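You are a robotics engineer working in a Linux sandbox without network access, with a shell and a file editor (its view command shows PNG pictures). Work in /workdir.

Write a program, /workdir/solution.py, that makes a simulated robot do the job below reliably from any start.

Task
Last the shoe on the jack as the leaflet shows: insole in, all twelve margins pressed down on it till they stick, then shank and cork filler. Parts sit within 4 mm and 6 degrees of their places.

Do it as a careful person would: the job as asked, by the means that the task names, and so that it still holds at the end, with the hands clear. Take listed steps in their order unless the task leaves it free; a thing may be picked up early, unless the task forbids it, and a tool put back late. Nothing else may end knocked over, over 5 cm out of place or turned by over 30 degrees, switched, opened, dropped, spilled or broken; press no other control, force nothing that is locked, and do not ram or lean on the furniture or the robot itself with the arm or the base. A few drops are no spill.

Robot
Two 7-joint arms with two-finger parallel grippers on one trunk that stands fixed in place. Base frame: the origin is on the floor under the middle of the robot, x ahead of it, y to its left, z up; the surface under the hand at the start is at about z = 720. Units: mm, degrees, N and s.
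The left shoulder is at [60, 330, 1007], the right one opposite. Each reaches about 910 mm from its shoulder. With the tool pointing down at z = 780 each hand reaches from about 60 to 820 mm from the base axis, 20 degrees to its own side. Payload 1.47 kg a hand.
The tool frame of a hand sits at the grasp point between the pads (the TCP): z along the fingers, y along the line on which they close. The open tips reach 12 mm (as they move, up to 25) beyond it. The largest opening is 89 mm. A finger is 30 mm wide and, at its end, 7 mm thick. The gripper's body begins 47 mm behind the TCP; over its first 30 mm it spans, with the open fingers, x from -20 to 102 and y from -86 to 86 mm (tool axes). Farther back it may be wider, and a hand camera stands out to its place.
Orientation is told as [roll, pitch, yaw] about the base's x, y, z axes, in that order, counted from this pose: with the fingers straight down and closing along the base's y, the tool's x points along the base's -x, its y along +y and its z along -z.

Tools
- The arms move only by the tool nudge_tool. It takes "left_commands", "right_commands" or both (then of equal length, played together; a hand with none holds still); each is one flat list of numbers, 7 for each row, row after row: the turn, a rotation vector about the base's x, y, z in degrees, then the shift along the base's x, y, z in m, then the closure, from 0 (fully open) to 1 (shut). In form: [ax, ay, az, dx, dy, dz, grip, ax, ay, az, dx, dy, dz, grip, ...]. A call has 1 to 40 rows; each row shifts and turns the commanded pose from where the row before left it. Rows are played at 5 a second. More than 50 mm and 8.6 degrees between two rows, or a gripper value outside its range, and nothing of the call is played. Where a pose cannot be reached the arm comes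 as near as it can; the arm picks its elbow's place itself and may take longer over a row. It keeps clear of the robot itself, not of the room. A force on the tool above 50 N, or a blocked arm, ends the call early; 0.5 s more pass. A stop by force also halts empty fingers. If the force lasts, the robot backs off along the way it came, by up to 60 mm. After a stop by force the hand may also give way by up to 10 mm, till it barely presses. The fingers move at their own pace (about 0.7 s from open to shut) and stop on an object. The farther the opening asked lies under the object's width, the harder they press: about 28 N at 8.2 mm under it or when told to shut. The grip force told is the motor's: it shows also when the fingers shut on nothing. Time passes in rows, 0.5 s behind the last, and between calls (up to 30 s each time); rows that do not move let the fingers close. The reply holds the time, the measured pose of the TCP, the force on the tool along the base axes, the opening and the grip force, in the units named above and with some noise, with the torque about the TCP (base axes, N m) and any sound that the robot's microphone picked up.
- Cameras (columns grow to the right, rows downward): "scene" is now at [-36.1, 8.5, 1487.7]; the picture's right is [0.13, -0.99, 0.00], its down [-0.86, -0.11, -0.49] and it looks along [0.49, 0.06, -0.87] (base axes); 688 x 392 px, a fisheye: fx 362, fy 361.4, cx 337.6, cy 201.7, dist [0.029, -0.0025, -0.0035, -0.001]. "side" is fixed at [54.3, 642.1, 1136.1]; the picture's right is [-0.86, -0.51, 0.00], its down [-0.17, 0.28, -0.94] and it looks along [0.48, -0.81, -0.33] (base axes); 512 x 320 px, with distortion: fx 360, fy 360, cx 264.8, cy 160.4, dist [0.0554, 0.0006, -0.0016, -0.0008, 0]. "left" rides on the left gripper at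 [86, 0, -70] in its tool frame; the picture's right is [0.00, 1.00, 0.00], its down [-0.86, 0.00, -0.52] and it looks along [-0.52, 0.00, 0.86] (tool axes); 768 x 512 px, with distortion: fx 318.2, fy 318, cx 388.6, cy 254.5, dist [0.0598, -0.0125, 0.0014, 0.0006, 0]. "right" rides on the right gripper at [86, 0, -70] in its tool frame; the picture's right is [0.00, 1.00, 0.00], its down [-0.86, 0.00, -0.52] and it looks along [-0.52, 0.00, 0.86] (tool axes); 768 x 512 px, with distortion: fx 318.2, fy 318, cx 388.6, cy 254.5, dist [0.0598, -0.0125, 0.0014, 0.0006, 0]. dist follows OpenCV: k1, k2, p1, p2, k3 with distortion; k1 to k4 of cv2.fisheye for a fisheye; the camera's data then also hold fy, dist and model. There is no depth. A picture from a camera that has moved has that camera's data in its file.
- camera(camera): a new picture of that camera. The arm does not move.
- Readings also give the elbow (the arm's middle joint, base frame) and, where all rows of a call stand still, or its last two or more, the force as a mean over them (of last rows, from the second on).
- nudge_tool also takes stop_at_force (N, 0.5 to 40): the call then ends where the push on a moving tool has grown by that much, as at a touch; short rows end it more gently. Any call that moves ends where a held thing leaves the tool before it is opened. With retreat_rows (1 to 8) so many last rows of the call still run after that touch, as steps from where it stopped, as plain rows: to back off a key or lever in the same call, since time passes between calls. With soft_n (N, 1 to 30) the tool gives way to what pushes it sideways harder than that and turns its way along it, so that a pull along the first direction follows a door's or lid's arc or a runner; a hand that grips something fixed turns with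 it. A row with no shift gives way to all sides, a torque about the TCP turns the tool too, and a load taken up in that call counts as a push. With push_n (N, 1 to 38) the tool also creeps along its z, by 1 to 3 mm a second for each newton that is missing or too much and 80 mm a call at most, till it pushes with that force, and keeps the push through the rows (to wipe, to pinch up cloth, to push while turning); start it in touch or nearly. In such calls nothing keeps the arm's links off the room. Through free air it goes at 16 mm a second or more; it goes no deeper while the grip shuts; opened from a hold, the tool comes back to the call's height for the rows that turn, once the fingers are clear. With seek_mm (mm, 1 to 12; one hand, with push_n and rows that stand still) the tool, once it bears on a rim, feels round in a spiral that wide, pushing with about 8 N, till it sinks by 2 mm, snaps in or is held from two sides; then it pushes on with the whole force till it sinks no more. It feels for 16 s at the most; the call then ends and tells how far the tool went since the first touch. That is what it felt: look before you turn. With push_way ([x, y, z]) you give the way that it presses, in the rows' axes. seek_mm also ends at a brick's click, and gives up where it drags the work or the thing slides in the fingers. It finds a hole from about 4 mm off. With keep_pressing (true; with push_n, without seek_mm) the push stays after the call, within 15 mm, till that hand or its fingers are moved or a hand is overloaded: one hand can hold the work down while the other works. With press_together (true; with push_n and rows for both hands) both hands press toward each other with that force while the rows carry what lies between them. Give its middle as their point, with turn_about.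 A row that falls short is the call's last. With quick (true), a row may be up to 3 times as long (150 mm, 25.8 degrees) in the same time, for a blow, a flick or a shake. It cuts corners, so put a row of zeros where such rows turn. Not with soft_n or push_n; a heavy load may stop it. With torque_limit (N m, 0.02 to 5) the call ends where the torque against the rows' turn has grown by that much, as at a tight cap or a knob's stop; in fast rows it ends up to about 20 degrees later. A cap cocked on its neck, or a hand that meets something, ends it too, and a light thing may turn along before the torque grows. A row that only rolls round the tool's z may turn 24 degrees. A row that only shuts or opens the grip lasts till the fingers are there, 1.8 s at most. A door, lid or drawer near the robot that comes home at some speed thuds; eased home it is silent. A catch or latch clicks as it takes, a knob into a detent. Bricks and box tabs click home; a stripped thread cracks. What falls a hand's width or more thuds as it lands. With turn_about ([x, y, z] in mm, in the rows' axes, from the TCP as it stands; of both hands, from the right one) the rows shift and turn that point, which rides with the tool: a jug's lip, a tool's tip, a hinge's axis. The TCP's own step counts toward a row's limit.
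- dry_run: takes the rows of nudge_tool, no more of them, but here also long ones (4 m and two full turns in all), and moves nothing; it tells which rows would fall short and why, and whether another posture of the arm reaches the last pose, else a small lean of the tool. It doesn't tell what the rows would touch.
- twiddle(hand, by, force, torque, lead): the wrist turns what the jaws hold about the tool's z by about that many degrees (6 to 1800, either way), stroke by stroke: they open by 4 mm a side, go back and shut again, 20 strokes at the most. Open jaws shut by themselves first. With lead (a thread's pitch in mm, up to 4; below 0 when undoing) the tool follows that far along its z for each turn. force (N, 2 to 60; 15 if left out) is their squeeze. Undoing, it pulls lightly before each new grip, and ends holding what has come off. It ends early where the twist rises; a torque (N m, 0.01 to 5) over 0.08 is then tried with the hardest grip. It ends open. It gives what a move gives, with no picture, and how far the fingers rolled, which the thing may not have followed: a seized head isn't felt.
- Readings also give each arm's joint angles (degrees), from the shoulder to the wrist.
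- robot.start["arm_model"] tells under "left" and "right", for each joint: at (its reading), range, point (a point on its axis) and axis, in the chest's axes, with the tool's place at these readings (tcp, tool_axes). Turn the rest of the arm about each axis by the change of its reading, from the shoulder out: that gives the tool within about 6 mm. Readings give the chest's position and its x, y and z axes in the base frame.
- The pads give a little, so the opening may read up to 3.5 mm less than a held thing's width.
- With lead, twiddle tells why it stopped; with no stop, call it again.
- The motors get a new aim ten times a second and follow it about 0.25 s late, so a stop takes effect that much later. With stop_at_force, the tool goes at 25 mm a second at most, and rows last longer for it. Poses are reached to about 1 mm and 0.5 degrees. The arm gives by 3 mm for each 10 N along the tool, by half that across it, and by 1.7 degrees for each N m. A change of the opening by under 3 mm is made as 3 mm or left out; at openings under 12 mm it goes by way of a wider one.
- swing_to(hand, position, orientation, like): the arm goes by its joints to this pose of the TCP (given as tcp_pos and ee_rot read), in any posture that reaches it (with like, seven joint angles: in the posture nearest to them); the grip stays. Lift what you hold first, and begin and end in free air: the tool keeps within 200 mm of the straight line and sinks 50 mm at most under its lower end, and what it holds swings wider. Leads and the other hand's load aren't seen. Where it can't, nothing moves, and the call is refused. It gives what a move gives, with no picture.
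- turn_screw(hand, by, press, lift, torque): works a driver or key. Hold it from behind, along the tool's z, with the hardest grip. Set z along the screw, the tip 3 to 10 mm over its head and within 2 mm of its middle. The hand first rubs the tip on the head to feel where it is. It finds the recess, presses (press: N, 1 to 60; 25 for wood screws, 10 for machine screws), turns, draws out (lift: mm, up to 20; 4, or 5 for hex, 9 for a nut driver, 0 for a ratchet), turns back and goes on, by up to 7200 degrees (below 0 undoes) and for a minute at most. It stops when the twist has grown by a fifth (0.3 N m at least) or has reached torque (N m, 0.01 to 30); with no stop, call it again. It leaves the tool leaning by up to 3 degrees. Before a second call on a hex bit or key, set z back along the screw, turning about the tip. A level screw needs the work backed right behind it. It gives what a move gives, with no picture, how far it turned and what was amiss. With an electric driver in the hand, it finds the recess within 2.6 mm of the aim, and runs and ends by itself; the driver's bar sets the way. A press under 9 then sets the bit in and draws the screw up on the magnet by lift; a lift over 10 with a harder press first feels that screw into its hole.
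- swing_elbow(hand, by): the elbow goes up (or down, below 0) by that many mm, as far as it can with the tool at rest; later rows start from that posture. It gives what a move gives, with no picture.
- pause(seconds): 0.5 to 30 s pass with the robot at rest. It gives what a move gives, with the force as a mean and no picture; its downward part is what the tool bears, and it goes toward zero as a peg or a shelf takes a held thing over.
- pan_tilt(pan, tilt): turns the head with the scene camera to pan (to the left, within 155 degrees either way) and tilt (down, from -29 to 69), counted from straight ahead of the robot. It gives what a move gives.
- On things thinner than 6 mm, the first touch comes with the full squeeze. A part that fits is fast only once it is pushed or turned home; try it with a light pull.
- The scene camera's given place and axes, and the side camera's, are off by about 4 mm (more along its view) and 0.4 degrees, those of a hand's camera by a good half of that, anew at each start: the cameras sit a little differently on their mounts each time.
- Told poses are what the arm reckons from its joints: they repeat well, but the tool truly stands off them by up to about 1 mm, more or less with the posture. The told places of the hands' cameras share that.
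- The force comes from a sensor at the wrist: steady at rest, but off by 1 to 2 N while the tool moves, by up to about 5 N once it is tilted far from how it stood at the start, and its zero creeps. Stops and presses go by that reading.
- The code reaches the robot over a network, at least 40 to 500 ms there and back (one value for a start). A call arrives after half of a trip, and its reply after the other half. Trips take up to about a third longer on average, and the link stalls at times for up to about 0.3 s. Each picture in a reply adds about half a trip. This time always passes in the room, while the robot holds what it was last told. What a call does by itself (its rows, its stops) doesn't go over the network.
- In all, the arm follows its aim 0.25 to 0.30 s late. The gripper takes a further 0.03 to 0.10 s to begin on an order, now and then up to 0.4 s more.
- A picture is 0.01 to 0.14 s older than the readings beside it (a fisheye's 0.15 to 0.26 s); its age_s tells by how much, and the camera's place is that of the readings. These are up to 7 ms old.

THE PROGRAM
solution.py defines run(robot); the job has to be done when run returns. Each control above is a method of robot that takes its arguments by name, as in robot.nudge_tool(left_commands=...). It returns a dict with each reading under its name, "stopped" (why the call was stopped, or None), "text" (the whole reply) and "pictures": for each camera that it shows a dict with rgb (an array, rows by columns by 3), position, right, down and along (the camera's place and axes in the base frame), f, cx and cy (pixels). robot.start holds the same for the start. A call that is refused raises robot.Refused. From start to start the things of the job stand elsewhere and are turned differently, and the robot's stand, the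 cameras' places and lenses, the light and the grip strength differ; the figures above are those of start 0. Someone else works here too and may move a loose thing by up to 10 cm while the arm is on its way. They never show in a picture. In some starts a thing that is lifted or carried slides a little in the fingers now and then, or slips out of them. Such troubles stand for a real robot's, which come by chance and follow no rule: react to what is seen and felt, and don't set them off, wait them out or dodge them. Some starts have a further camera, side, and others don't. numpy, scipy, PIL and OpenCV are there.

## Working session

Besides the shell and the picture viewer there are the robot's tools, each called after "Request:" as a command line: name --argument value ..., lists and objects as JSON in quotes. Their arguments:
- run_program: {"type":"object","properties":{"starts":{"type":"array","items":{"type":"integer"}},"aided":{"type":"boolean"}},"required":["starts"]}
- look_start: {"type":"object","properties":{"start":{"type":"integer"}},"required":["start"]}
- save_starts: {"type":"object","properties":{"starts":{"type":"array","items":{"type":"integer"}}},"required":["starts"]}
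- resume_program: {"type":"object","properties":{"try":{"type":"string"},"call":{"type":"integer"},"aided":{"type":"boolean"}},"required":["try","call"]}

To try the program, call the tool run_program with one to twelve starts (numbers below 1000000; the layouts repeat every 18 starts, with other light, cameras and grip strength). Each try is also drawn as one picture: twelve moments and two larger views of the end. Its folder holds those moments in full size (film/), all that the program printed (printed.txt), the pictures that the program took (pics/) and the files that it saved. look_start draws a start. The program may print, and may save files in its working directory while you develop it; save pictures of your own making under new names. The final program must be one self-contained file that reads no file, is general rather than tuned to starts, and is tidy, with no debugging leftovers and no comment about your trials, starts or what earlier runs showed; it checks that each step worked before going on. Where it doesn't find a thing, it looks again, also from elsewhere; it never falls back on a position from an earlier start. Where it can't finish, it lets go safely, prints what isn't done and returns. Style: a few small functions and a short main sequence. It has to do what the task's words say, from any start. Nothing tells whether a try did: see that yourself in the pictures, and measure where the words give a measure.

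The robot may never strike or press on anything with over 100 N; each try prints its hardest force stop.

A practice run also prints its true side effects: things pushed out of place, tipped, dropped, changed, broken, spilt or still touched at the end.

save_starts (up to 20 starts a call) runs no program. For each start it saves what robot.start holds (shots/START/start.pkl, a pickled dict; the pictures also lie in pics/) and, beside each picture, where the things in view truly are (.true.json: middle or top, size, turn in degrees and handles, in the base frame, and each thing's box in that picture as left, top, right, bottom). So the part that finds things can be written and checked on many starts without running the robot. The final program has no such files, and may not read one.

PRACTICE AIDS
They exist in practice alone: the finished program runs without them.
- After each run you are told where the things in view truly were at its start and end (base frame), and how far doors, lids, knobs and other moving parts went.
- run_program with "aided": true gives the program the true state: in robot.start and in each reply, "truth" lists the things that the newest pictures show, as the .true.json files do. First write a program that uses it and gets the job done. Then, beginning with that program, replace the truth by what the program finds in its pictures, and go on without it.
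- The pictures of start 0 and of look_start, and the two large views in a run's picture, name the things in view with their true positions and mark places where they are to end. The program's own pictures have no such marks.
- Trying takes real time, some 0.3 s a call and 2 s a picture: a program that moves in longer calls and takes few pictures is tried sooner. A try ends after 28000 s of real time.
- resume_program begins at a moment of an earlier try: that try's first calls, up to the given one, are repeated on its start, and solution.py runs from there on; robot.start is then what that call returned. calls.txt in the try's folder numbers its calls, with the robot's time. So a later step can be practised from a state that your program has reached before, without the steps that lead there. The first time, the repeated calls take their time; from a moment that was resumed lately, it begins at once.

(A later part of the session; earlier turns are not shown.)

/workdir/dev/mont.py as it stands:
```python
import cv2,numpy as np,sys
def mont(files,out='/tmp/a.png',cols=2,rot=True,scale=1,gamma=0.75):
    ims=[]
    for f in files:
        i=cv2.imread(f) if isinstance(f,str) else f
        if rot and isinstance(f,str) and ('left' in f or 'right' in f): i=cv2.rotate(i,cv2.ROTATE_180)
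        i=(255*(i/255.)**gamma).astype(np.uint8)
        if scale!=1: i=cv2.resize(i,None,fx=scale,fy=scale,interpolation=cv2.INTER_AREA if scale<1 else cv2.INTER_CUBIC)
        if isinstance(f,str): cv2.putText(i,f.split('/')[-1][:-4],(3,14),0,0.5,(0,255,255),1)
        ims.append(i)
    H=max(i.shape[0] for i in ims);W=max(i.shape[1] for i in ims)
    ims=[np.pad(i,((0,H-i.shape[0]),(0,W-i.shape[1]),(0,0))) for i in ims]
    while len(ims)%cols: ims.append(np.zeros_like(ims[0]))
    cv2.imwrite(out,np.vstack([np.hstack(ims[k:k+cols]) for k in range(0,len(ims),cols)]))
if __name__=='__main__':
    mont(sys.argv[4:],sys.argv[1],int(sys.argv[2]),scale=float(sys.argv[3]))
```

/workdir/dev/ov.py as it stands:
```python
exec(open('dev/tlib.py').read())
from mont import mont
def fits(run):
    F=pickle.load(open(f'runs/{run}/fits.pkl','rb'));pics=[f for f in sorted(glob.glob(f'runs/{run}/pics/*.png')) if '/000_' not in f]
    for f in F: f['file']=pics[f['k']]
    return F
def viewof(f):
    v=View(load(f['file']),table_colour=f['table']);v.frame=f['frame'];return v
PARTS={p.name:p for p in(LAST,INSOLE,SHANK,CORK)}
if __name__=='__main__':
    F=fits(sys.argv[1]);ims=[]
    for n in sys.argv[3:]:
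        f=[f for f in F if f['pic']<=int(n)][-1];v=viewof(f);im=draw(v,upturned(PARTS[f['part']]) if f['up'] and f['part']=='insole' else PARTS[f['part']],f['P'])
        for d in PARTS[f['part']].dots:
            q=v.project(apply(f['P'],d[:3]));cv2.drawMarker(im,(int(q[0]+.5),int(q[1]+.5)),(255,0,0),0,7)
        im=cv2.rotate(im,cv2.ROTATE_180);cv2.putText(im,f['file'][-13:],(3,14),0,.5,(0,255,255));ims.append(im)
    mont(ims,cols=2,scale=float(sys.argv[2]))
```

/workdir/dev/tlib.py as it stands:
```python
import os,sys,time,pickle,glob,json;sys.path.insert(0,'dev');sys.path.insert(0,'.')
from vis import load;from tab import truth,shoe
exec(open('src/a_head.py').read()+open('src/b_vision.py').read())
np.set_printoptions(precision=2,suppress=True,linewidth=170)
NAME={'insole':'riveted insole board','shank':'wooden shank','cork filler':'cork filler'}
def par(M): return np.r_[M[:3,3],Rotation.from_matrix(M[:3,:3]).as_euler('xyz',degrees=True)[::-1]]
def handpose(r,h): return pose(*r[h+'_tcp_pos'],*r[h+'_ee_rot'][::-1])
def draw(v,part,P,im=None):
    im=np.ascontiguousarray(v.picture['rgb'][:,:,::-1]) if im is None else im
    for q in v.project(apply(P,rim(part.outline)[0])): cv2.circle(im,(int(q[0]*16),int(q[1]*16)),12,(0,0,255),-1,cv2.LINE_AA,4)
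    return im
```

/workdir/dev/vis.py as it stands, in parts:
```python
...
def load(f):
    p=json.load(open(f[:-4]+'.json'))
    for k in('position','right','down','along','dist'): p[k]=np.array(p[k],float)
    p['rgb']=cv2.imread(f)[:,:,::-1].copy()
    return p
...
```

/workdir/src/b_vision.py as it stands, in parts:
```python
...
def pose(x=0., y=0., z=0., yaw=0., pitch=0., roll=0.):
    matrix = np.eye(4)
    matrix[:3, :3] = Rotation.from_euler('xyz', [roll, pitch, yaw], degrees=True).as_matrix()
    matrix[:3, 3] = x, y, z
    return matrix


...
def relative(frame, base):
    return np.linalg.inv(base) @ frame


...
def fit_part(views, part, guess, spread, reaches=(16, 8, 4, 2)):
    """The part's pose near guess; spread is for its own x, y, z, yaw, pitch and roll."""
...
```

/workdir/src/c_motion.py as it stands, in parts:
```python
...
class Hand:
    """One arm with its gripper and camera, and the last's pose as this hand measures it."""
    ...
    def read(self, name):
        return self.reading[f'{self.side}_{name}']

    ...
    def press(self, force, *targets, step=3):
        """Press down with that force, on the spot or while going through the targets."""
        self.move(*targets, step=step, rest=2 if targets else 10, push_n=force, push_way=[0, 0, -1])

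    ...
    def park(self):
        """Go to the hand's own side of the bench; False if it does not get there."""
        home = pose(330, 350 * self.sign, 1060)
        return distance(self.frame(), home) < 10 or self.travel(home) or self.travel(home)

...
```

View /tmp/a.png

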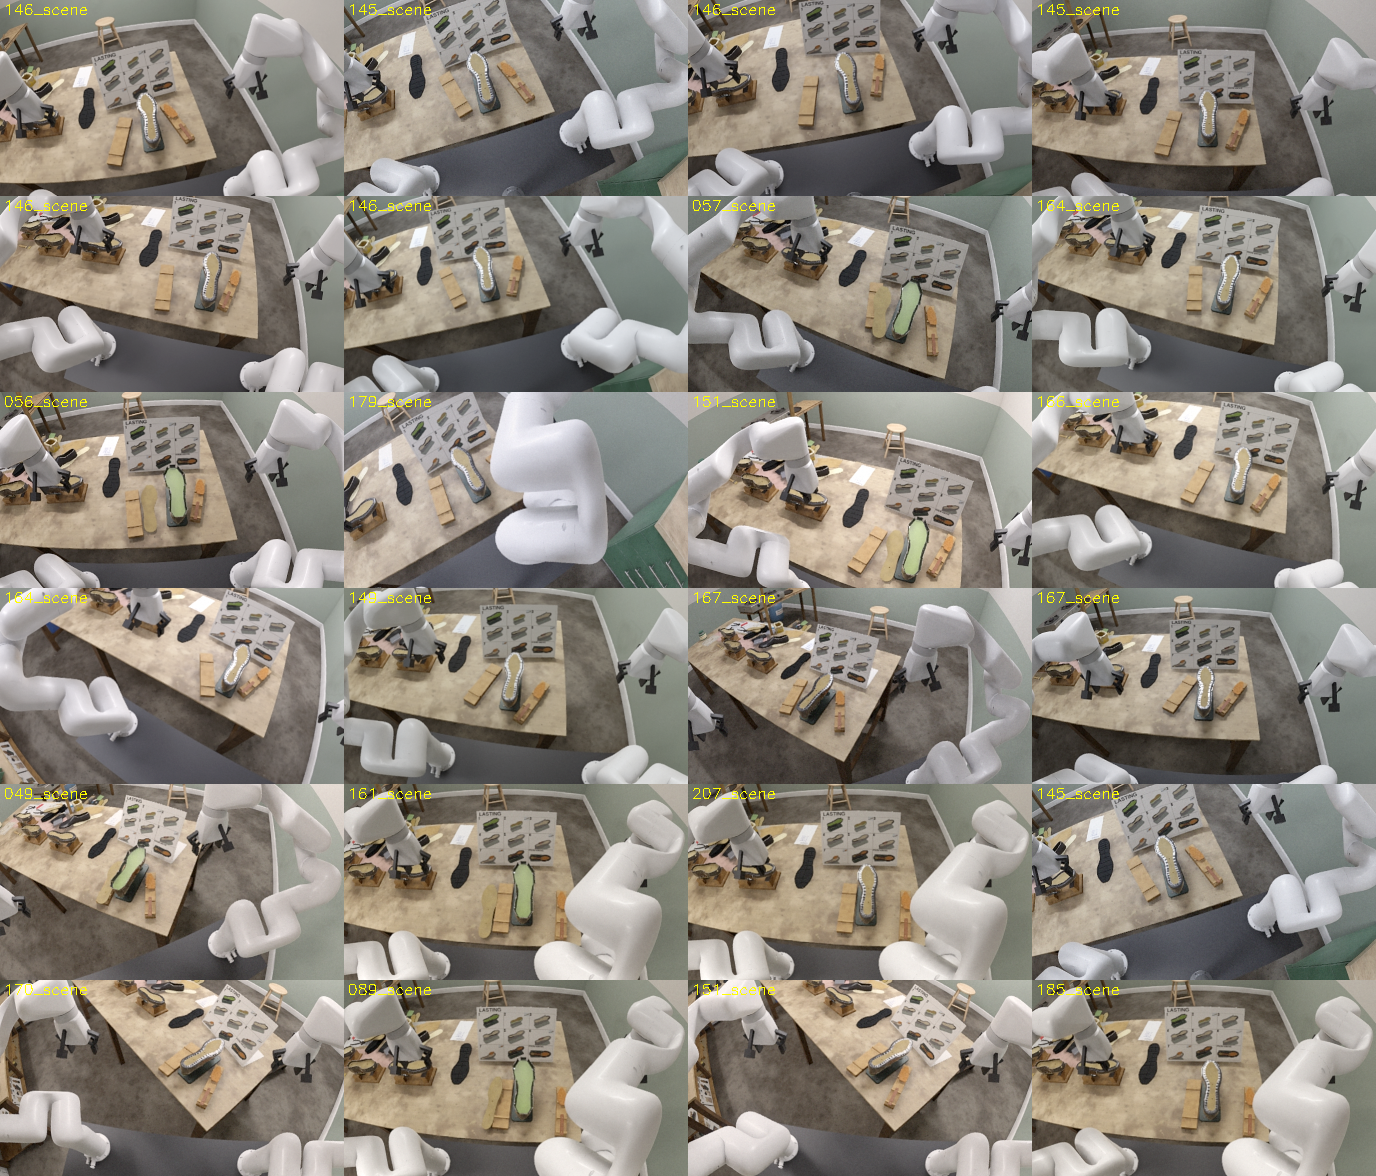

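```bash
cd /workdir && cat > /tmp/p.py <<'E'
import pickle,glob,numpy as np
np.set_printoptions(precision=0,suppress=True,linewidth=200)
for s in range(38):
    try: r=pickle.load(open(f'shots/{s}/start.pkl','rb'))
    except Exception as e: continue
    print(s,*[np.array(r[k]) for k in('left_joint angles','left_elbow','right_joint angles','right_elbow','right_tcp_pos')],np.array(r['head pan, tilt']))
m=r['arm_model']
for h in('left','right'):
    print(h,[ (j['range']) for j in m[h]['joints']] if 'joints' in m[h] else m[h])
E
python3 /tmp/p.py
```

```text
0 [  73.  -16.  -42.  119.  -11.   73. -145.] [  80.  384. 1299.] [  64.  -38.  -44.  129.  -26.   81. -149.] [  28. -481. 1262.] [ 411. -291. 1030.] [ 7. 61.]
1 [  50.  -16.  -11.  117.   -3.   78. -140.] [  49.  359. 1303.] [  74.  -44.  -41.  124.  -27.   92. -139.] [  44. -508. 1245.] [ 382. -262. 1080.] [23. 56.]
2 [  37.   -7.    4.  103.    1.   84. -139.] [  72.  316. 1304.] [  74.  -43.  -42.  126.  -27.   89. -139.] [  46. -502. 1249.] [ 386. -255. 1065.] [-19.  60.]
3 [  28.   -4.    3.  108.    0.   76. -149.] [  85.  314. 1303.] [  74.  -43.  -40.  120.  -26.   96. -140.] [  46. -505. 1248.] [ 380. -264. 1104.] [21. 44.]
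4 [  61.  -26.  -22.  117.  -10.   87. -139.] [  36.  413. 1292.] [  53.  -20.  -15.  112.   -5.   88. -141.] [  38. -382. 1299.] [ 371. -123. 1116.] [17. 54.]
5 [  83.  -37.  -50.  126.  -28.   82. -136.] [  81.  483. 1261.] [  57.  -18.  -18.  111.   -5.   87. -140.] [  50. -375. 1301.] [ 377. -107. 1111.] [ 8. 56.]
6 [  27.   -6.    2.  114.    0.   71. -151.] [  80.  317. 1304.] [  80.  -32.  -45.  116.  -22.   87. -140.] [  76. -456. 1276.] [ 416. -204. 1086.] [-10.  62.]
7 [  44.  -20.   -8.  112.   -3.   88. -144.] [  28.  372. 1300.] [  88.  -37.  -53.  113.  -29.   91. -139.] [  97. -482. 1260.] [ 436. -237. 1087.] [19. 54.]
8 [  62.  -12.  -32.  112.   -7.   79. -148.] [  76.  360. 1303.] [  78.  -35.  -44.  118.  -24.   88. -139.] [  68. -472. 1268.] [ 407. -221. 1083.] [15. 60.]
9 [  71.  -14.  -45.  115.  -10.   76. -151.] [  83.  377. 1300.] [  78.  -37.  -47.  128.  -26.   80. -138.] [  69. -481. 1264.] [ 407. -220. 1026.] [-8. 44.]
10 [  61.  -29.  -23.  117.  -11.   90. -139.] [  28.  428. 1286.] [  84.  -27.  -50.  120.  -21.   79. -139.] [  89. -438. 1283.] [ 428. -178. 1044.] [15. 60.]
11 [  61.  -25.  -22.  116.   -9.   87. -139.] [  39.  408. 1294.] [  79.  -35.  -47.  126.  -25.   81. -138.] [  71. -475. 1267.] [ 410. -216. 1036.] [33. 69.]
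12 [  55.  -11.  -26.  117.   -5.   73. -149.] [  73.  351. 1304.] [  60.  -36.  -23.  120.  -13.   93. -139.] [  12. -457. 1272.] [ 337. -200. 1120.] [ 2. 52.]
13 [  13.   14.   24.   93.   -6.   74. -142.] [ 168.  283. 1281.] [  74.  -44.  -40.  121.  -26.   95. -140.] [  45. -507. 1246.] [ 380. -265. 1098.] [13. 43.]
14 [  40.  -12.   -1.  109.   -0.   83. -141.] [  52.  338. 1304.] [  65.  -31.  -49.  124.  -24.   79. -154.] [  45. -457. 1276.] [ 442. -301. 1031.] [ 2. 54.]
15 [  27.   -6.    2.  112.    0.   74. -151.] [  78.  318. 1304.] [  63.  -35.  -25.  121.  -14.   91. -138.] [  22. -456. 1274.] [ 343. -189. 1111.] [-4. 54.]
16 [  53.  -21.  -16.  116.   -6.   84. -141.] [  37.  385. 1299.] [  74.  -43.  -41.  123.  -27.   92. -139.] [  46. -505. 1247.] [ 384. -259. 1081.] [-6. 61.]
17 [  37.   -7.    4.  104.    1.   83. -139.] [  71.  316. 1304.] [-59.  -9.  38. 101.   5.  86. 158.] [  86. -311. 1303.] [ 482. -462. 1107.] [-33.  62.]
18 [  61.  -24.  -22.  119.   -9.   83. -139.] [  42.  404. 1295.] [  75.  -43.  -40.  121.  -26.   94. -139.] [  48. -503. 1249.] [ 384. -258. 1093.] [-2. 64.]
19 [  46.  -12.   -7.  110.   -2.   82. -140.] [  57.  343. 1304.] [-67. -16.  55. 118.  14.  72. 162.] [  79. -265. 1297.] [ 489. -379. 1017.] [25. 65.]
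20 [  34.   -9.    6.  112.    1.   76. -140.] [  61.  322. 1305.] [  78.  -37.  -42.  117.  -24.   92. -140.] [  64. -479. 1265.] [ 400. -231. 1101.] [-15.  64.]
21 [  33.  -12.    5.  114.    1.   77. -142.] [  51.  330. 1305.] [  76.  -41.  -41.  119.  -26.   94. -139.] [  52. -497. 1253.] [ 387. -254. 1100.] [-5. 59.]
22 [  60.  -21.  -21.  113.   -8.   87. -139.] [  46.  392. 1298.] [  82.  -30.  -48.  120.  -22.   81. -139.] [  82. -451. 1278.] [ 422. -192. 1051.] [-12.  55.]
23 [  83.  -49.  -42.  119.  -31.  100. -134.] [  73.  527. 1229.] [  46.  -14.   -7.  115.   -2.   79. -141.] [  50. -350. 1304.] [ 383.  -82. 1069.] [-6. 58.]
24 [  52.  -19.  -14.  112.   -4.   86. -141.] [  41.  374. 1301.] [  80.  -31.  -49.  125.  -23.   77. -139.] [  79. -455. 1277.] [ 419. -196. 1025.] [38. 69.]
25 [-13.   9. -29.  87.   4.  85. 138.] [ 143.  376. 1289.] [  60.  -37.  -23.  122.  -14.   93. -139.] [  10. -459. 1270.] [ 335. -202. 1116.] [23. 42.]
26 [  52.  -19.  -14.  111.   -4.   87. -141.] [  42.  373. 1301.] [  78.  -35.  -47.  127.  -25.   80. -138.] [  70. -475. 1267.] [ 409. -216. 1028.] [-25.  57.]
27 [  84.  -18.  -50.  117.  -14.   75. -142.] [  94.  392. 1296.] [  82.  -31.  -48.  121.  -23.   81. -138.] [  82. -454. 1277.] [ 420. -194. 1046.] [22. 30.]
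28 [  38.  -20.  -16.  123.   -5.   76. -155.] [  28.  373. 1300.] [  85.  -23.  -50.  114.  -18.   82. -140.] [  93. -417. 1290.] [ 434. -161. 1070.] [ 6. 54.]
29 [  40.  -14.  -14.  122.   -4.   72. -153.] [  52.  353. 1304.] [  80.  -33.  -46.  119.  -23.   85. -139.] [  74. -463. 1273.] [ 413. -208. 1070.] [-11.  58.]
30 [  50.  -18.  -13.  115.   -4.   83. -141.] [  41.  371. 1301.] [  89.  -36.  -56.  114.  -29.   88. -140.] [ 101. -479. 1261.] [ 449. -240. 1070.] [ 3. 60.]
31 [  34.   -9.    6.  104.    1.   84. -140.] [  63.  321. 1305.] [  59.  -27.  -44.  124.  -19.   77. -158.] [  40. -435. 1285.] [ 444. -297. 1032.] [ 0. 52.]
32 [  36.   -9.    4.  111.    1.   78. -140.] [  61.  325. 1305.] [  76.  -41.  -41.  120.  -26.   92. -139.] [  53. -496. 1254.] [ 390. -250. 1091.] [ 1. 61.]
33 [  21.    3.   10.   98.   -0.   79. -149.] [ 119.  297. 1297.] [  68.  -30.  -52.  124.  -24.   76. -154.] [  54. -457. 1276.] [ 451. -300. 1018.] [10. 66.]
34 [  77.  -14.  -45.  119.  -11.   72. -144.] [  88.  374. 1300.] [  79.  -34.  -43.  115.  -23.   91. -140.] [  70. -469. 1270.] [ 406. -222. 1102.] [13. 45.]
35 [  24.    6.   14.   85.   -2.   89. -142.] [ 130.  285. 1293.] [  60.  -43.  -43.  127.  -28.   87. -153.] [   6. -495. 1249.] [ 398. -335. 1052.] [-3. 61.]
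36 [  48.  -10.  -19.  111.   -3.   78. -150.] [  73.  342. 1304.] [  81.  -32.  -48.  123.  -23.   81. -138.] [  79. -459. 1275.] [ 418. -199. 1043.] [ 8. 59.]
37 [  37.  -11.    2.  112.    0.   79. -141.] [  56.  331. 1305.] [  80.  -33.  -46.  119.  -23.   85. -139.] [  74. -462. 1274.] [ 414. -207. 1070.] [ 6. 48.]
left {'at': [36.9, -10.87, 2.35, 112.12, 0.49, 78.62, -140.91], 'range': [[-175.0, 175.0], [-116.0, 118.0], [-175.0, 175.0], [-3.0, 181.0], [-175.0, 175.0], [-95.0, 178.0], [-175.0, 175.0]], 'point': [[60.0, 330.0, 0.0], [60.0, 330.0, 0.0], [15.8, 363.2, 287.7], [55.7, 330.5, 297.6], [327.7, 108.5, 306.7], [327.7, 108.5, 306.7], [386.7, 60.4, 209.9]], 'axis': [[0.0, 0.0, -1.0], [0.6005, 0.7996, 0.0], [0.1508, -0.1132, -0.9821], [0.6322, 0.7748, 0.0077], [-0.7608, 0.6188, 0.1953], [0.6309, 0.7759, -0.0007], [-0.0011, 0.0018, 1.0]], 'slides': [False, False, False, False, False, False, False], 'tcp': [386.9, 60.2, 60.1], 'tool_axes': [[-1.0, 0.0005, -0.0011], [0.0005, 1.0, -0.0018], [0.0011, -0.0018, -1.0]]}
right {'at': [79.65, -32.59, -45.64, 119.15, -22.75, 85.26, -139.13], 'range': [[-175.0, 175.0], [-116.0, 118.0], [-175.0, 175.0], [-3.0, 181.0], [-175.0, 175.0], [-95.0, 178.0], [-175.0, 175.0]], 'point': [[60.0, -330.0, 0.0], [60.0, -330.0, 0.0], [31.7, -485.2, 246.9], [74.1, -461.6, 266.6], [356.3, -257.1, 310.0], [356.3, -257.1, 310.0], [413.9, -207.3, 213.1]], 'axis': [[0.0, 0.0, 1.0], [-0.9837, 0.1796, 0.0], [-0.0967, -0.5298, 0.8426], [-0.5795, 0.7182, 0.3851], [0.7538, 0.652, -0.0815], [-0.6542, 0.7563, -0.0004], [0.0011, 0.0004, -1.0]], 'slides': [False, False, False, False, False, False, False], 'tcp': [414.1, -207.3, 63.3], 'tool_axes': [[-1.0, 0.0001, -0.0011], [0.0001, 1.0, 0.0004], [0.0011, 0.0004, -1.0]]}
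```

```bash
cd /workdir; cat src/a_head.py src/b_vision.py src/c_motion.py > solution.py; cat >> solution.py <<'E'
def run(robot):
    np.set_printoptions(precision=0,suppress=True,linewidth=200)
    H=[Hand(robot,'left'),Hand(robot,'right')]
    for h in H:
        print(h.side,h.park(),np.array(h.read('joint angles')),np.array(h.read('elbow')))
    for h in H:
        like=[5,-10,0,120,0,70,-175] if h.sign>0 else [5,-10,0,120,0,70,-175]
        for like in([20,-20,-20,130,-10,70,-160],[60,-30,-60,130,-25,60,-165]):
            try:
                t=h.reading['t']
                h.reading=robot.swing_to(hand=h.side,position=[330,350*h.sign,1060],orientation=[0,0,0],like=like)
                print(h.side,'swung',h.reading['t'],h.reading['stopped'],np.array(h.read('joint angles')),np.array(h.read('elbow')),h.read('tcp_pos'),h.read('ee_rot'))
            except robot.Refused as e: print('refused',e)
    robot.camera(camera='scene')
E
```

```text
(no output)
```

Request:
run_program --starts '[0,25,19]' --aided true

```text
start 0: the program ran to its end; ended at 9 s after 7 calls; force stops 0; side effects: none; picture: runs/031_start0/film.png
truly, at the start (base frame, mm): riveted insole board middle [416.0, 131.0, 754.0], turned -17.0 degrees; wooden shank middle [392.0, -185.0, 752.0], turned 19.0 degrees; cork filler middle [531.0, -137.0, 752.0], turned 19.0 degrees; jack shoe inner waist margin middle [443.0, 8.0, 848.0], turned to 102.0 degrees (shut 0.0, open 102.0); jack shoe inner ball margin middle [512.0, 22.0, 849.0], turned to 102.0 degrees (shut 0.0, open 102.0); jack shoe inner quarter margin middle [379.0, 9.0, 847.0], turned to 102.0 degrees (shut 0.0, open 102.0); jack shoe inner heel corner margin middle [334.0, 6.0, 847.0], turned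 to 102.0 degrees (shut 0.0, open 102.0); jack shoe inner toe margin middle [575.0, 14.0, 847.0], turned to 102.0 degrees (shut 0.0, open 102.0); jack shoe heel back margin middle [316.0, -25.0, 847.0], turned to 102.0 degrees (shut 0.0, open 102.0); jack shoe outer waist margin middle [443.0, -65.0, 847.0], turned to 102.0 degrees (shut 0.0, open 102.0); jack shoe outer quarter margin middle [378.0, -61.0, 846.0], turned to 102.0 degrees (shut 0.0, open 102.0); jack shoe outer heel corner margin middle [334.0, -55.0, 847.0], turned to 102.0 degrees (shut 0.0, open 102.0); insole rest middle [416.0, 131.0, 735.0], turned -17.0 degrees; jack shoe outer ball margin middle [514.0, -74.0, 848.0], turned to 102.0 degrees (shut 0.0, open 102.0); jack shoe toe tip margin middle [608.0, -22.0, 846.0], turned to 102.0 degrees (shut 0.0, open 102.0); jack shoe outer toe margin middle [575.0, -58.0, 847.0], turned to 102.0 degrees (shut 0.0, open 102.0)
truly, at the end (base frame, mm): riveted insole board middle [416.0, 131.0, 754.0], turned -17.0 degrees; wooden shank middle [392.0, -185.0, 752.0], turned 19.0 degrees; cork filler middle [531.0, -137.0, 752.0], turned 19.0 degrees; jack shoe outer quarter margin middle [378.0, -61.0, 846.0], turned to 102.0 degrees (shut 0.0, open 102.0); jack shoe outer heel corner margin middle [334.0, -55.0, 847.0], turned to 102.0 degrees (shut 0.0, open 102.0); jack shoe outer waist margin middle [443.0, -65.0, 847.0], turned to 102.0 degrees (shut 0.0, open 102.0); jack shoe heel back margin middle [316.0, -25.0, 847.0], turned to 102.0 degrees (shut 0.0, open 102.0); jack shoe outer ball margin middle [514.0, -74.0, 848.0], turned to 102.0 degrees (shut 0.0, open 102.0); insole rest middle [416.0, 131.0, 735.0], turned -17.0 degrees; filler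 rest middle [468.0, -159.0, 735.0], turned 19.0 degrees; jack shoe inner heel corner margin middle [334.0, 6.0, 847.0], turned to 102.0 degrees (shut 0.0, open 102.0); jack shoe inner quarter margin middle [379.0, 9.0, 847.0], turned to 102.0 degrees (shut 0.0, open 102.0); jack shoe inner waist margin middle [443.0, 8.0, 848.0], turned to 102.0 degrees (shut 0.0, open 102.0); jack shoe inner ball margin middle [512.0, 22.0, 849.0], turned to 102.0 degrees (shut 0.0, open 102.0); lasted black shoe middle [565.0, 590.0, 786.0], turned -90.0 degrees; jack shoe outer toe margin middle [575.0, -58.0, 847.0], turned to 102.0 degrees (shut 0.0, open 102.0)
truly, parts that move: jack shoe inner waist margin turns from 0 (shut) to 102 (open) degrees: 102 at the start, 102 to 102 on the way, 102 at the end; jack shoe inner ball margin turns from 0 (shut) to 102 (open) degrees: 102 at the start, 102 to 102 on the way, 102 at the end; jack shoe inner quarter margin turns from 0 (shut) to 102 (open) degrees: 102 at the start, 102 to 102 on the way, 102 at the end; jack shoe inner heel corner margin turns from 0 (shut) to 102 (open) degrees: 102 at the start, 102 to 102 on the way, 102 at the end; jack shoe inner toe margin turns from 0 (shut) to 102 (open) degrees: 102 at the start, 102 to 102 on the way, 102 at the end; jack shoe heel back margin turns from 0 (shut) to 102 (open) degrees: 102 at the start, 102 to 102 on the way, 102 at the end; jack shoe outer waist margin turns from 0 (shut) to 102 (open) degrees: 102 at the start, 102 to 102 on the way, 102 at the end; jack shoe outer quarter margin turns from 0 (shut) to 102 (open) degrees: 102 at the start, 102 to 102 on the way, 102 at the end
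left True [  53.  -55.  -34.  135.  -28.   95. -151.] [ -47.  521. 1209.]
right True [  53.  -56.  -34.  135.  -28.   95. -151.] [ -47. -521. 1209.]
left swung 5.4 None [  44.  -51.  -30.  135.  -23.   91. -157.] [ -65.  487. 1227.] [329.8, 350.2, 1059.8] [-0.2, 0.1, 0.1]
left swung 6.5 None [  44.  -51.  -30.  135.  -23.   91. -157.] [ -65.  487. 1227.] [329.8, 350.3, 1059.8] [-0.3, 0.0, 0.2]
right swung 7.6 None [  43.  -51.  -30.  135.  -23.   91. -157.] [ -66. -485. 1228.] [329.6, -350.0, 1059.9] [-0.1, 0.0, 0.2]
right swung 8.6 None [  43.  -51.  -30.  135.  -23.   91. -157.] [ -66. -485. 1228.] [329.7, -349.9, 1060.0] [-0.1, -0.1, 0.2]

start 25: the program ran to its end; ended at 15 s after 7 calls; force stops 0; side effects: none; picture: runs/031_start25/film.png
truly, at the start (base frame, mm): riveted insole board middle [731.0, 107.0, 754.0], turned -30.0 degrees; wooden shank middle [475.0, -101.0, 752.0], turned -16.0 degrees; cork filler middle [616.0, -143.0, 752.0], turned -16.0 degrees; jack shoe outer quarter margin middle [543.0, 7.0, 846.0], turned to 102.0 degrees (shut 0.0, open 102.0); jack shoe outer waist margin middle [585.0, -41.0, 847.0], turned to 102.0 degrees (shut 0.0, open 102.0); jack shoe outer heel corner margin middle [515.0, 43.0, 847.0], turned to 102.0 degrees (shut 0.0, open 102.0); jack shoe outer ball margin middle [629.0, -98.0, 848.0], turned to 102.0 degrees (shut 0.0, open 102.0); jack shoe heel back margin middle [524.0, 77.0, 847.0], turned to 102.0 degrees (shut 0.0, open 102.0); jack shoe outer toe margin middle [684.0, -130.0, 847.0], turned to 102.0 degrees (shut 0.0, open 102.0); filler rest middle [552.0, -124.0, 735.0], turned -16.0 degrees
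truly, at the end (base frame, mm): riveted insole board middle [731.0, 107.0, 754.0], turned -30.0 degrees; wooden shank middle [475.0, -101.0, 752.0], turned -16.0 degrees; cork filler middle [616.0, -143.0, 752.0], turned -16.0 degrees; jack shoe heel back margin middle [524.0, 77.0, 847.0], turned to 102.0 degrees (shut 0.0, open 102.0); jack shoe inner heel corner margin middle [558.0, 86.0, 847.0], turned to 102.0 degrees (shut 0.0, open 102.0); jack shoe outer heel corner margin middle [515.0, 43.0, 847.0], turned to 102.0 degrees (shut 0.0, open 102.0); jack shoe outer ball margin middle [629.0, -98.0, 848.0], turned to 102.0 degrees (shut 0.0, open 102.0); jack shoe inner quarter margin middle [593.0, 57.0, 847.0], turned to 102.0 degrees (shut 0.0, open 102.0)
truly, parts that move: jack shoe outer quarter margin turns from 0 (shut) to 102 (open) degrees: 102 at the start, 102 to 102 on the way, 102 at the end; jack shoe outer waist margin turns from 0 (shut) to 102 (open) degrees: 102 at the start, 102 to 102 on the way, 102 at the end; jack shoe outer heel corner margin turns from 0 (shut) to 102 (open) degrees: 102 at the start, 102 to 102 on the way, 102 at the end; jack shoe outer ball margin turns from 0 (shut) to 102 (open) degrees: 102 at the start, 102 to 102 on the way, 102 at the end; jack shoe heel back margin turns from 0 (shut) to 102 (open) degrees: 102 at the start, 102 to 102 on the way, 102 at the end; jack shoe outer toe margin turns from 0 (shut) to 102 (open) degrees: 102 at the start, 102 to 102 on the way, 102 at the end; jack shoe inner heel corner margin turns from 0 (shut) to 102 (open) degrees: 102 at the start, 102 to 102 on the way, 102 at the end; jack shoe inner quarter margin turns from 0 (shut) to 102 (open) degrees: 102 at the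 start, 102 to 102 on the way, 102 at the end
left True [-14. -42.   6. 137.   4.  85. 171.] [ -90.  287. 1261.]
right True [  50.  -54.  -33.  135.  -26.   94. -152.] [ -52. -511. 1215.]
left swung 11.9 None [  44.  -51.  -30.  135.  -23.   91. -157.] [ -65.  486. 1228.] [330.1, 350.1, 1059.6] [-0.2, 0.1, 0.1]
left swung 12.8 None [  44.  -51.  -30.  135.  -23.   91. -157.] [ -65.  485. 1228.] [330.1, 350.1, 1059.6] [-0.1, 0.1, 0.1]
right swung 13.9 None [  43.  -50.  -30.  135.  -22.   91. -157.] [ -66. -484. 1229.] [330.0, -350.3, 1060.2] [0.0, 0.0, 0.0]
right swung 14.8 None [  43.  -51.  -30.  135.  -23.   91. -157.] [ -66. -484. 1228.] [329.9, -350.4, 1060.2] [0.0, 0.0, 0.0]

start 19: the program ran to its end; ended at 14 s after 7 calls; force stops 0; side effects: none; picture: runs/031_start19/film.png
truly, at the start (base frame, mm): riveted insole board middle [428.0, 123.0, 754.0], turned 16.0 degrees; wooden shank middle [321.0, -200.0, 752.0], turned 16.0 degrees; cork filler middle [463.0, -161.0, 752.0], turned 16.0 degrees; jack shoe inner waist margin middle [393.0, 7.0, 848.0], turned to 102.0 degrees (shut 0.0, open 102.0); jack shoe inner quarter margin middle [329.0, 9.0, 847.0], turned to 102.0 degrees (shut 0.0, open 102.0); jack shoe inner ball margin middle [462.0, 22.0, 849.0], turned to 102.0 degrees (shut 0.0, open 102.0); jack shoe inner heel corner margin middle [284.0, 6.0, 847.0], turned to 102.0 degrees (shut 0.0, open 102.0); jack shoe outer waist margin middle [393.0, -65.0, 847.0], turned to 102.0 degrees (shut 0.0, open 102.0); jack shoe outer quarter margin middle [328.0, -61.0, 846.0], turned to 102.0 degrees (shut 0.0, open 102.0); jack shoe inner toe margin middle [525.0, 14.0, 847.0], turned to 102.0 degrees (shut 0.0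, open 102.0); jack shoe heel back margin middle [266.0, -25.0, 847.0], turned to 102.0 degrees (shut 0.0, open 102.0); jack shoe outer heel corner margin middle [284.0, -55.0, 847.0], turned to 102.0 degrees (shut 0.0, open 102.0); jack shoe outer ball margin middle [464.0, -74.0, 848.0], turned to 102.0 degrees (shut 0.0, open 102.0); jack shoe outer toe margin middle [525.0, -59.0, 847.0], turned to 102.0 degrees (shut 0.0, open 102.0); jack shoe toe tip margin middle [558.0, -22.0, 846.0], turned to 102.0 degrees (shut 0.0, open 102.0); filler rest middle [398.0, -178.0, 735.0], turned 16.0 degrees
truly, at the end (base frame, mm): riveted insole board middle [428.0, 123.0, 754.0], turned 16.0 degrees; wooden shank middle [321.0, -200.0, 752.0], turned 16.0 degrees; cork filler middle [463.0, -161.0, 752.0], turned 16.0 degrees; jack shoe outer quarter margin middle [328.0, -61.0, 846.0], turned to 102.0 degrees (shut 0.0, open 102.0); jack shoe outer waist margin middle [393.0, -65.0, 847.0], turned to 102.0 degrees (shut 0.0, open 102.0); jack shoe outer heel corner margin middle [284.0, -55.0, 847.0], turned to 102.0 degrees (shut 0.0, open 102.0); jack shoe outer ball margin middle [464.0, -74.0, 848.0], turned to 102.0 degrees (shut 0.0, open 102.0); filler rest middle [398.0, -178.0, 735.0], turned 16.0 degrees; jack shoe heel back margin middle [266.0, -25.0, 847.0], turned to 102.0 degrees (shut 0.0, open 102.0); jack shoe inner quarter margin middle [329.0, 9.0, 847.0], turned to 102.0 degrees (shut 0.0, open 102.0); jack shoe inner heel corner margin middle [284.0, 6.0, 847.0], turned to 102.0 degrees (shut 0.0, open 102.0); jack shoe inner waist margin middle [393.0, 7.0, 848.0], turned to 102.0 degrees (shut 0.0, open 102.0); lasted black shoe middle [515.0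, 590.0, 786.0], turned -90.0 degrees; insole rest middle [428.0, 123.0, 735.0], turned 16.0 degrees; jack shoe outer toe margin middle [525.0, -59.0, 847.0], turned to 102.0 degrees (shut 0.0, open 102.0); jack shoe inner ball margin middle [462.0, 22.0, 849.0], turned to 102.0 degrees (shut 0.0, open 102.0)
truly, parts that move: jack shoe inner waist margin turns from 0 (shut) to 102 (open) degrees: 102 at the start, 102 to 102 on the way, 102 at the end; jack shoe inner quarter margin turns from 0 (shut) to 102 (open) degrees: 102 at the start, 102 to 102 on the way, 102 at the end; jack shoe inner ball margin turns from 0 (shut) to 102 (open) degrees: 102 at the start, 102 to 102 on the way, 102 at the end; jack shoe inner heel corner margin turns from 0 (shut) to 102 (open) degrees: 102 at the start, 102 to 102 on the way, 102 at the end; jack shoe outer waist margin turns from 0 (shut) to 102 (open) degrees: 102 at the start, 102 to 102 on the way, 102 at the end; jack shoe outer quarter margin turns from 0 (shut) to 102 (open) degrees: 102 at the start, 102 to 102 on the way, 102 at the end; jack shoe inner toe margin turns from 0 (shut) to 102 (open) degrees: 102 at the start, 102 to 102 on the way, 102 at the end; jack shoe heel back margin turns from 0 (shut) to 102 (open) degrees: 102 at the start, 102 to 102 on the way, 102 at the end
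left True [  33.  -47.  -24.  136.  -18.   88. -164.] [ -80.  447. 1242.]
right True [-52. -51.  30. 135.  23.  91. 149.] [ -43. -159. 1228.]
left swung 5.4 None [  43.  -50.  -30.  135.  -22.   91. -157.] [ -66.  484. 1228.] [330.0, 349.9, 1060.2] [0.0, 0.0, 0.0]
left swung 6.3 None [  43.  -50.  -30.  135.  -22.   91. -157.] [ -66.  484. 1229.] [330.0, 349.9, 1060.2] [0.0, 0.0, 0.0]
right swung 13.0 None [  44.  -51.  -30.  135.  -23.   91. -157.] [ -65. -486. 1228.] [330.1, -350.1, 1060.0] [0.1, 0.0, 0.1]
right swung 13.9 None [  44.  -51.  -30.  135.  -23.   91. -157.] [ -65. -486. 1228.] [330.0, -350.1, 1060.1] [0.1, 0.0, 0.0]
```

```bash
cd /workdir && cat > /tmp/s.py <<'E'
import sys;sys.argv=['x']
exec(open('dev/ov.py').read().split("if __name__")[0])
from collections import defaultdict
D=defaultdict(list)
for d in sorted(glob.glob('runs/02[6-8]*')+glob.glob('runs/030*')):
    try: F=fits(d[5:])
    except Exception as e: print(d,e);continue
    for f in F:
        if f['part']=='last' or f['rivets'] or len(f.get('frames',[1]))>1 or f['args'][0]!=(3,3,2,3,2,2): continue
        dz=f['frame'][2,3]-f['P'][2,3]
        ctx='inhand' if dz<92 else 'hover' if f['P'][2,3]<800 else 'inspect'
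        D[f['part'],ctx].append(f['share'])
for k,v in sorted(D.items()): print(k,len(v),np.round(np.percentile(v,[0,10,25,50,75,100]),2))
E
python3 /tmp/s.py
```

```text
('cork filler', 'hover') 18 [0.74 0.93 0.94 0.97 0.98 0.98]
('cork filler', 'inhand') 31 [0.62 0.68 0.78 0.85 0.91 0.97]
('cork filler', 'inspect') 12 [0.88 0.89 0.98 0.98 0.99 0.99]
('insole', 'hover') 21 [0.63 0.76 0.84 0.91 0.93 0.95]
('insole', 'inhand') 44 [0.43 0.6  0.65 0.77 0.85 0.97]
('insole', 'inspect') 11 [0.72 0.72 0.78 0.81 0.84 0.85]
('shank', 'hover') 18 [0.62 0.77 0.94 0.95 0.96 0.98]
('shank', 'inhand') 33 [0.4  0.56 0.6  0.74 0.77 0.81]
('shank', 'inspect') 13 [0.75 0.76 0.92 0.94 0.97 0.97]
```

```bash
cd /workdir && cat > dev/t_refit.py <<'E'
import sys;A=sys.argv;sys.argv=['x']
exec(open('dev/ov.py').read().split("if __name__")[0])
from collections import defaultdict
from multiprocessing import Pool
cv2.setNumThreads(1)
C=[]
for d in sorted(glob.glob('runs/02[7-8]*')+glob.glob('runs/030*')):
    try: F=fits(d[5:])
    except Exception as e: continue
    for f in F:
        if f['part']=='last' or f['rivets'] or f['up'] or len(f.get('frames',[1]))>1 or f['args'][0]!=(3,3,2,3,2,2): continue
        if d.endswith('030_start17') and f['pic'] in(182,187): continue
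        dz=f['frame'][2,3]-f['P'][2,3]
        f['ctx']='inhand' if dz<92 else 'hover' if f['P'][2,3]<800 else 'inspect';C.append(f)
def old(v,part,g):
    return fit_part([v],part,g,(3,3,2,3,2,2))
def new(v,part,guess):
    best=(None,0)
    for i,change in enumerate((pose(),pose(x=-10),pose(x=10),pose(z=-7),pose(pitch=-10),pose(pitch=10),pose(x=-20),pose(x=20))):
        r=fit_part([v],part,guess@change,(3,3,2,3,2,2))
        if r[1]>best[1]+0.05: best=r
        if best[1]>0.85: break
    return best
def new2(v,part,guess):
    best=(None,0)
    for i,change in enumerate((pose(),pose(x=-10),pose(x=10),pose(z=-7),pose(pitch=-10),pose(pitch=10),pose(x=-20),pose(x=20))):
        r=fit_part([v],part,guess@change,(3,3,2,3,2,2) if i==0 else (5,3,4,3,5,2),(16,8,4,2) if i==0 else (24,12,6,3,2))
        if r[1]>best[1]+0.05: best=r
        if best[1]>0.85: break
    return best
def job(i):
    f=C[i];v=viewof(f);part=PARTS[f['part']];rng=np.random.default_rng(i);out=[]
    for kind in('none','x','z','pitch') if f['ctx']=='inhand' else('none','x'):
        s=rng.choice([-1,1]);u=rng.uniform()
        g={'none':f['guess'],'x':f['P']@pose(x=s*(4+14*u)),'z':f['P']@pose(z=2+7*u),'pitch':f['P']@pose(pitch=s*(4+14*u))}[kind]
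        r=[]
        for fn in(old,new,new2):
            t=time.time();P,sh=fn(v,part,g);e=par(relative(P,f['P'])) if sh>.35 else np.full(6,99.)
            r.append([np.hypot(*e[:2]),abs(e[2]),abs(e[4]),time.time()-t])
        out.append(((f['part'],f['ctx'],kind),r))
    return out
D=defaultdict(list)
with Pool() as p:
    for o in p.map(job,range(len(C))):
        for k,r in o: D[k].append(r)
for k,v in sorted(D.items()):
    v=np.array(v);print(*k,len(v),' | '.join('bad %2d xy %.1f z %.1f p %.1f t %.1f'%((v[:,j,0]>2).sum(),*np.percentile(v[:,j],80,axis=0)) for j in range(v.shape[1])))
E
nproc; time python3 dev/t_refit.py
```

```text
2
cork filler hover none 15 bad  0 xy 0.0 z 0.0 p 0.0 t 0.2 | bad  0 xy 0.0 z 0.0 p 0.0 t 0.1 | bad  0 xy 0.0 z 0.0 p 0.0 t 0.1
cork filler hover x 15 bad  1 xy 0.1 z 0.1 p 0.1 t 0.1 | bad  0 xy 0.1 z 0.1 p 0.1 t 0.1 | bad  0 xy 0.1 z 0.1 p 0.1 t 0.1
cork filler inhand none 24 bad  0 xy 0.0 z 0.0 p 0.0 t 0.2 | bad  1 xy 0.0 z 0.0 p 0.0 t 1.1 | bad  0 xy 0.0 z 0.0 p 0.0 t 1.4
cork filler inhand pitch 24 bad  2 xy 0.2 z 0.2 p 0.4 t 0.2 | bad  2 xy 0.3 z 0.2 p 0.5 t 1.2 | bad  1 xy 0.1 z 0.1 p 0.4 t 1.4
cork filler inhand x 24 bad  5 xy 2.1 z 0.8 p 0.7 t 0.2 | bad  3 xy 0.3 z 0.1 p 0.2 t 1.2 | bad  2 xy 0.4 z 0.1 p 0.2 t 1.4
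cork filler inhand z 24 bad  0 xy 0.1 z 0.1 p 0.1 t 0.1 | bad  1 xy 0.1 z 0.1 p 0.1 t 1.1 | bad  0 xy 0.1 z 0.1 p 0.1 t 1.4
cork filler inspect none 10 bad  0 xy 0.0 z 0.0 p 0.0 t 0.2 | bad  0 xy 0.0 z 0.0 p 0.0 t 0.1 | bad  0 xy 0.0 z 0.0 p 0.0 t 0.1
cork filler inspect x 10 bad  1 xy 0.1 z 0.2 p 0.3 t 0.1 | bad  0 xy 0.1 z 0.1 p 0.2 t 0.1 | bad  0 xy 0.1 z 0.1 p 0.2 t 0.1
insole hover none 14 bad  0 xy 0.0 z 0.0 p 0.0 t 0.2 | bad  0 xy 0.0 z 0.0 p 0.0 t 0.1 | bad  0 xy 0.0 z 0.0 p 0.0 t 0.1
insole hover x 14 bad  0 xy 0.1 z 0.0 p 0.0 t 0.1 | bad  0 xy 0.1 z 0.0 p 0.0 t 0.2 | bad  0 xy 0.1 z 0.0 p 0.0 t 0.1
insole inhand none 34 bad  0 xy 0.0 z 0.0 p 0.0 t 0.2 | bad  0 xy 0.0 z 0.0 p 0.0 t 1.2 | bad  0 xy 0.0 z 0.0 p 0.0 t 1.4
insole inhand pitch 34 bad  6 xy 1.6 z 1.6 p 5.0 t 0.2 | bad  0 xy 0.2 z 0.1 p 0.1 t 1.3 | bad  0 xy 0.2 z 0.1 p 0.1 t 1.5
insole inhand x 34 bad  0 xy 0.1 z 0.1 p 0.0 t 0.2 | bad  0 xy 0.1 z 0.1 p 0.0 t 1.2 | bad  0 xy 0.1 z 0.1 p 0.0 t 1.4
insole inhand z 34 bad  0 xy 0.1 z 0.1 p 0.0 t 0.1 | bad  0 xy 0.1 z 0.1 p 0.0 t 1.2 | bad  0 xy 0.1 z 0.1 p 0.0 t 1.4
insole inspect none 9 bad  0 xy 0.0 z 0.0 p 0.0 t 0.2 | bad  0 xy 0.5 z 0.5 p 0.2 t 1.3 | bad  0 xy 0.0 z 0.0 p 0.0 t 1.5
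insole inspect x 9 bad  0 xy 0.3 z 0.5 p 0.2 t 0.2 | bad  0 xy 0.5 z 0.8 p 0.2 t 1.2 | bad  0 xy 0.3 z 0.5 p 0.2 t 1.5
shank hover none 15 bad  0 xy 0.0 z 0.0 p 0.0 t 0.2 | bad  0 xy 0.0 z 0.0 p 0.0 t 0.1 | bad  0 xy 0.0 z 0.0 p 0.0 t 0.1
shank hover x 15 bad  7 xy 17.7 z 0.5 p 0.8 t 0.1 | bad  1 xy 0.2 z 0.3 p 0.3 t 0.4 | bad  1 xy 0.2 z 0.3 p 0.3 t 0.5
shank inhand none 26 bad  0 xy 0.0 z 0.0 p 0.0 t 0.2 | bad  0 xy 0.0 z 0.0 p 0.0 t 1.2 | bad  0 xy 0.0 z 0.0 p 0.0 t 1.4
shank inhand pitch 26 bad  7 xy 3.4 z 5.5 p 11.8 t 0.2 | bad  3 xy 0.4 z 0.6 p 0.8 t 1.3 | bad  0 xy 0.3 z 0.4 p 0.4 t 1.5
shank inhand x 26 bad  7 xy 18.3 z 0.6 p 0.2 t 0.1 | bad  1 xy 0.4 z 0.4 p 0.2 t 1.2 | bad  1 xy 0.3 z 0.3 p 0.2 t 1.4
shank inhand z 26 bad  2 xy 0.2 z 0.3 p 0.2 t 0.1 | bad  1 xy 0.2 z 0.3 p 0.2 t 1.2 | bad  1 xy 0.2 z 0.3 p 0.2 t 1.4
shank inspect none 11 bad  0 xy 0.0 z 0.0 p 0.0 t 0.2 | bad  0 xy 0.0 z 0.0 p 0.0 t 1.1 | bad  0 xy 0.0 z 0.0 p 0.0 t 1.3
shank inspect x 11 bad  6 xy 17.5 z 0.4 p 1.0 t 0.1 | bad  0 xy 0.1 z 0.1 p 0.1 t 1.1 | bad  0 xy 0.1 z 0.1 p 0.1 t 1.3
real	6m56.920s
user	13m34.309s
sys	0m4.838s
```

```bash
cd /workdir; cat src/a_head.py src/b_vision.py src/c_motion.py > solution.py; cat >> solution.py <<'E'
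def run(robot):
    h=Hand(robot,'right');h.opening=0
    print(h.read('tcp_pos'),h.read('wrist_force'),h.read('moment'))
    h.press(10)
    print(h.reading['text'][:1500])
E
```

```text
(no output)
```

Request:
resume_program --try "030_start17" --call 103 --aided true

```text
start 17: the program ran to its end; ended at 157 s after 1 calls; force stops 1, the hardest at 50 N; side effects: ls ball a is still touched; picture: runs/032_start17/film.png
truly, at the start (base frame, mm): riveted insole board middle [445.0, 53.0, 754.0], turned -6.0 degrees; wooden shank middle [330.0, -318.0, 752.0], turned 14.0 degrees; cork filler middle [473.0, -283.0, 752.0], turned 14.0 degrees; jack shoe inner quarter margin middle [379.0, -91.0, 847.0], turned to 102.0 degrees (shut 0.0, open 102.0); jack shoe inner waist margin middle [443.0, -92.0, 848.0], turned to 102.0 degrees (shut 0.0, open 102.0); jack shoe inner heel corner margin middle [334.0, -94.0, 847.0], turned to 102.0 degrees (shut 0.0, open 102.0); jack shoe inner ball margin middle [512.0, -78.0, 849.0], turned to 102.0 degrees (shut 0.0, open 102.0); jack shoe heel back margin middle [316.0, -125.0, 847.0], turned to 102.0 degrees (shut 0.0, open 102.0); jack shoe outer quarter margin middle [379.0, -161.0, 846.0], turned to 102.0 degrees (shut 0.0, open 102.0); jack shoe outer heel corner margin middle [334.0, -155.0, 847.0], turned to 102.0 degrees (shut 0.0, open 102.0); jack shoe outer waist margin middle [443.0, -165.0, 847.0], turned to 102.0 degrees (shut 0.0, open 102.0); jack shoe inner toe margin middle [575.0, -86.0, 847.0], turned to 102.0 degrees (shut 0.0, open 102.0); jack shoe outer ball margin middle [514.0, -174.0, 848.0], turned to 102.0 degrees (shut 0.0, open 102.0); jack shoe outer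 toe margin middle [575.0, -158.0, 847.0], turned to 102.0 degrees (shut 0.0, open 102.0); jack shoe toe tip margin middle [608.0, -122.0, 846.0], turned to 102.0 degrees (shut 0.0, open 102.0); insole rest middle [445.0, 54.0, 735.0], turned -6.0 degrees
truly, at the end (base frame, mm): riveted insole board middle [462.0, -125.0, 838.0], turned 0.0 degrees; wooden shank middle [330.0, -318.0, 752.0], turned 14.0 degrees; cork filler middle [473.0, -283.0, 752.0], turned 14.0 degrees; jack shoe outer ball margin middle [514.0, -159.0, 839.0], turned to 0.4 degrees (shut 0.0, open 102.0); jack shoe outer toe margin middle [570.0, -147.0, 839.0], turned to 0.6 degrees (shut 0.0, open 102.0); jack shoe outer waist margin middle [442.0, -166.0, 846.0], turned to 110.8 degrees (shut 0.0, open 102.0); jack shoe inner ball margin middle [515.0, -93.0, 839.0], turned to 0.5 degrees (shut 0.0, open 102.0); jack shoe inner toe margin middle [570.0, -98.0, 839.0], turned to 0.5 degrees (shut 0.0, open 102.0); jack shoe toe tip margin middle [596.0, -122.0, 839.0], turned to 0.5 degrees (shut 0.0, open 102.0); jack shoe inner waist margin middle [443.0, -91.0, 847.0], turned to 110.9 degrees (shut 0.0, open 102.0); jack shoe outer quarter margin middle [379.0, -161.0, 846.0], turned to 102.0 degrees (shut 0.0, open 102.0); jack shoe inner quarter margin middle [379.0, -91.0, 847.0], turned to 102.0 degrees (shut 0.0, open 102.0); jack shoe outer heel corner margin middle [334.0, -155.0, 847.0], turned to 102.0 degrees (shut 0.0, open 102.0); jack shoe inner heel corner margin middle [334.0, -94.0, 847.0], turned to 102.0 degrees (shut 0.0, open 102.0); jack shoe heel back margin middle [316.0, -125.0, 847.0], turned to 102.0 degrees (shut 0.0, open 102.0); filler rest middle [408.0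, -298.0, 735.0], turned 14.0 degrees
truly, parts that move: jack shoe inner quarter margin turns from 0 (shut) to 102 (open) degrees: 102 at the start, 102 to 102 on the way, 102 at the end; jack shoe inner waist margin turns from 0 (shut) to 102 (open) degrees: 102 at the start, 102 to 113.9 on the way, 110.9 at the end; jack shoe inner heel corner margin turns from 0 (shut) to 102 (open) degrees: 102 at the start, 102 to 102 on the way, 102 at the end; jack shoe inner ball margin turns from 0 (shut) to 102 (open) degrees: 102 at the start, -0 to 102 on the way, 0.5 at the end; jack shoe heel back margin turns from 0 (shut) to 102 (open) degrees: 102 at the start, 102 to 102 on the way, 102 at the end; jack shoe outer quarter margin turns from 0 (shut) to 102 (open) degrees: 102 at the start, 102 to 102 on the way, 102 at the end; jack shoe outer heel corner margin turns from 0 (shut) to 102 (open) degrees: 102 at the start, 102 to 102 on the way, 102 at the end; jack shoe outer waist margin turns from 0 (shut) to 102 (open) degrees: 102 at the start, 102 to 116.9 on the way, 110.8 at the end
[512.9, -161.5, 867.7] [-0.1, 0.0, -0.2] [0.0, -0.01, 0.0]
t: 156.5
left_tcp_pos: [329.9, 349.9, 1059.4]
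left_ee_rot: [0.0, 0.0, 0.0]
left_wrist_force: [0.1, -0.4, -0.3]
left_mean force: [-0.24, -0.21, -0.2]
left_moment: [0.07, 0.02, 0.01]
left_gripper_width: 0.0
left_finger_force: 22.9
left_joint angles: [39.2, -49.0, -27.6, 135.7, -20.5, 89.9, -159.7]
left_elbow: [-72.0, 468.9, 1234.0]
right_tcp_pos: [513.1, -161.9, 864.4]
right_ee_rot: [-0.1, -0.3, 0.3]
right_wrist_force: [-0.3, 0.4, 0.0]
right_mean force: [-0.4, 0.16, 1.85]
right_moment: [-0.07, -0.04, 0.0]
right_gripper_width: 0.0
right_finger_force: 22.8
right_joint angles: [-87.7, -43.1, 98.0, 119.4, 48.9, 63.5, 166.0]
right_elbow: [103.8, -121.9, 1216.0]
right joints allow a turn about the tool's z of: [10.0, -360.0]
chest position: [-0.1, 0.1, 1007.1]
chest axes: [[1.0, 0.0, 0.0], [0.0, 1.0, 0.0], [0.0, 0.0, 1.0]]
head pan, tilt: [-33.0, 62.1]
stops so far: 1, the hardest at 50 N
stopped in row 3 (right hand): the force on the tool passed its limit at 50 N (the readings are from after the stop); the commanded pose is now the measured one
```

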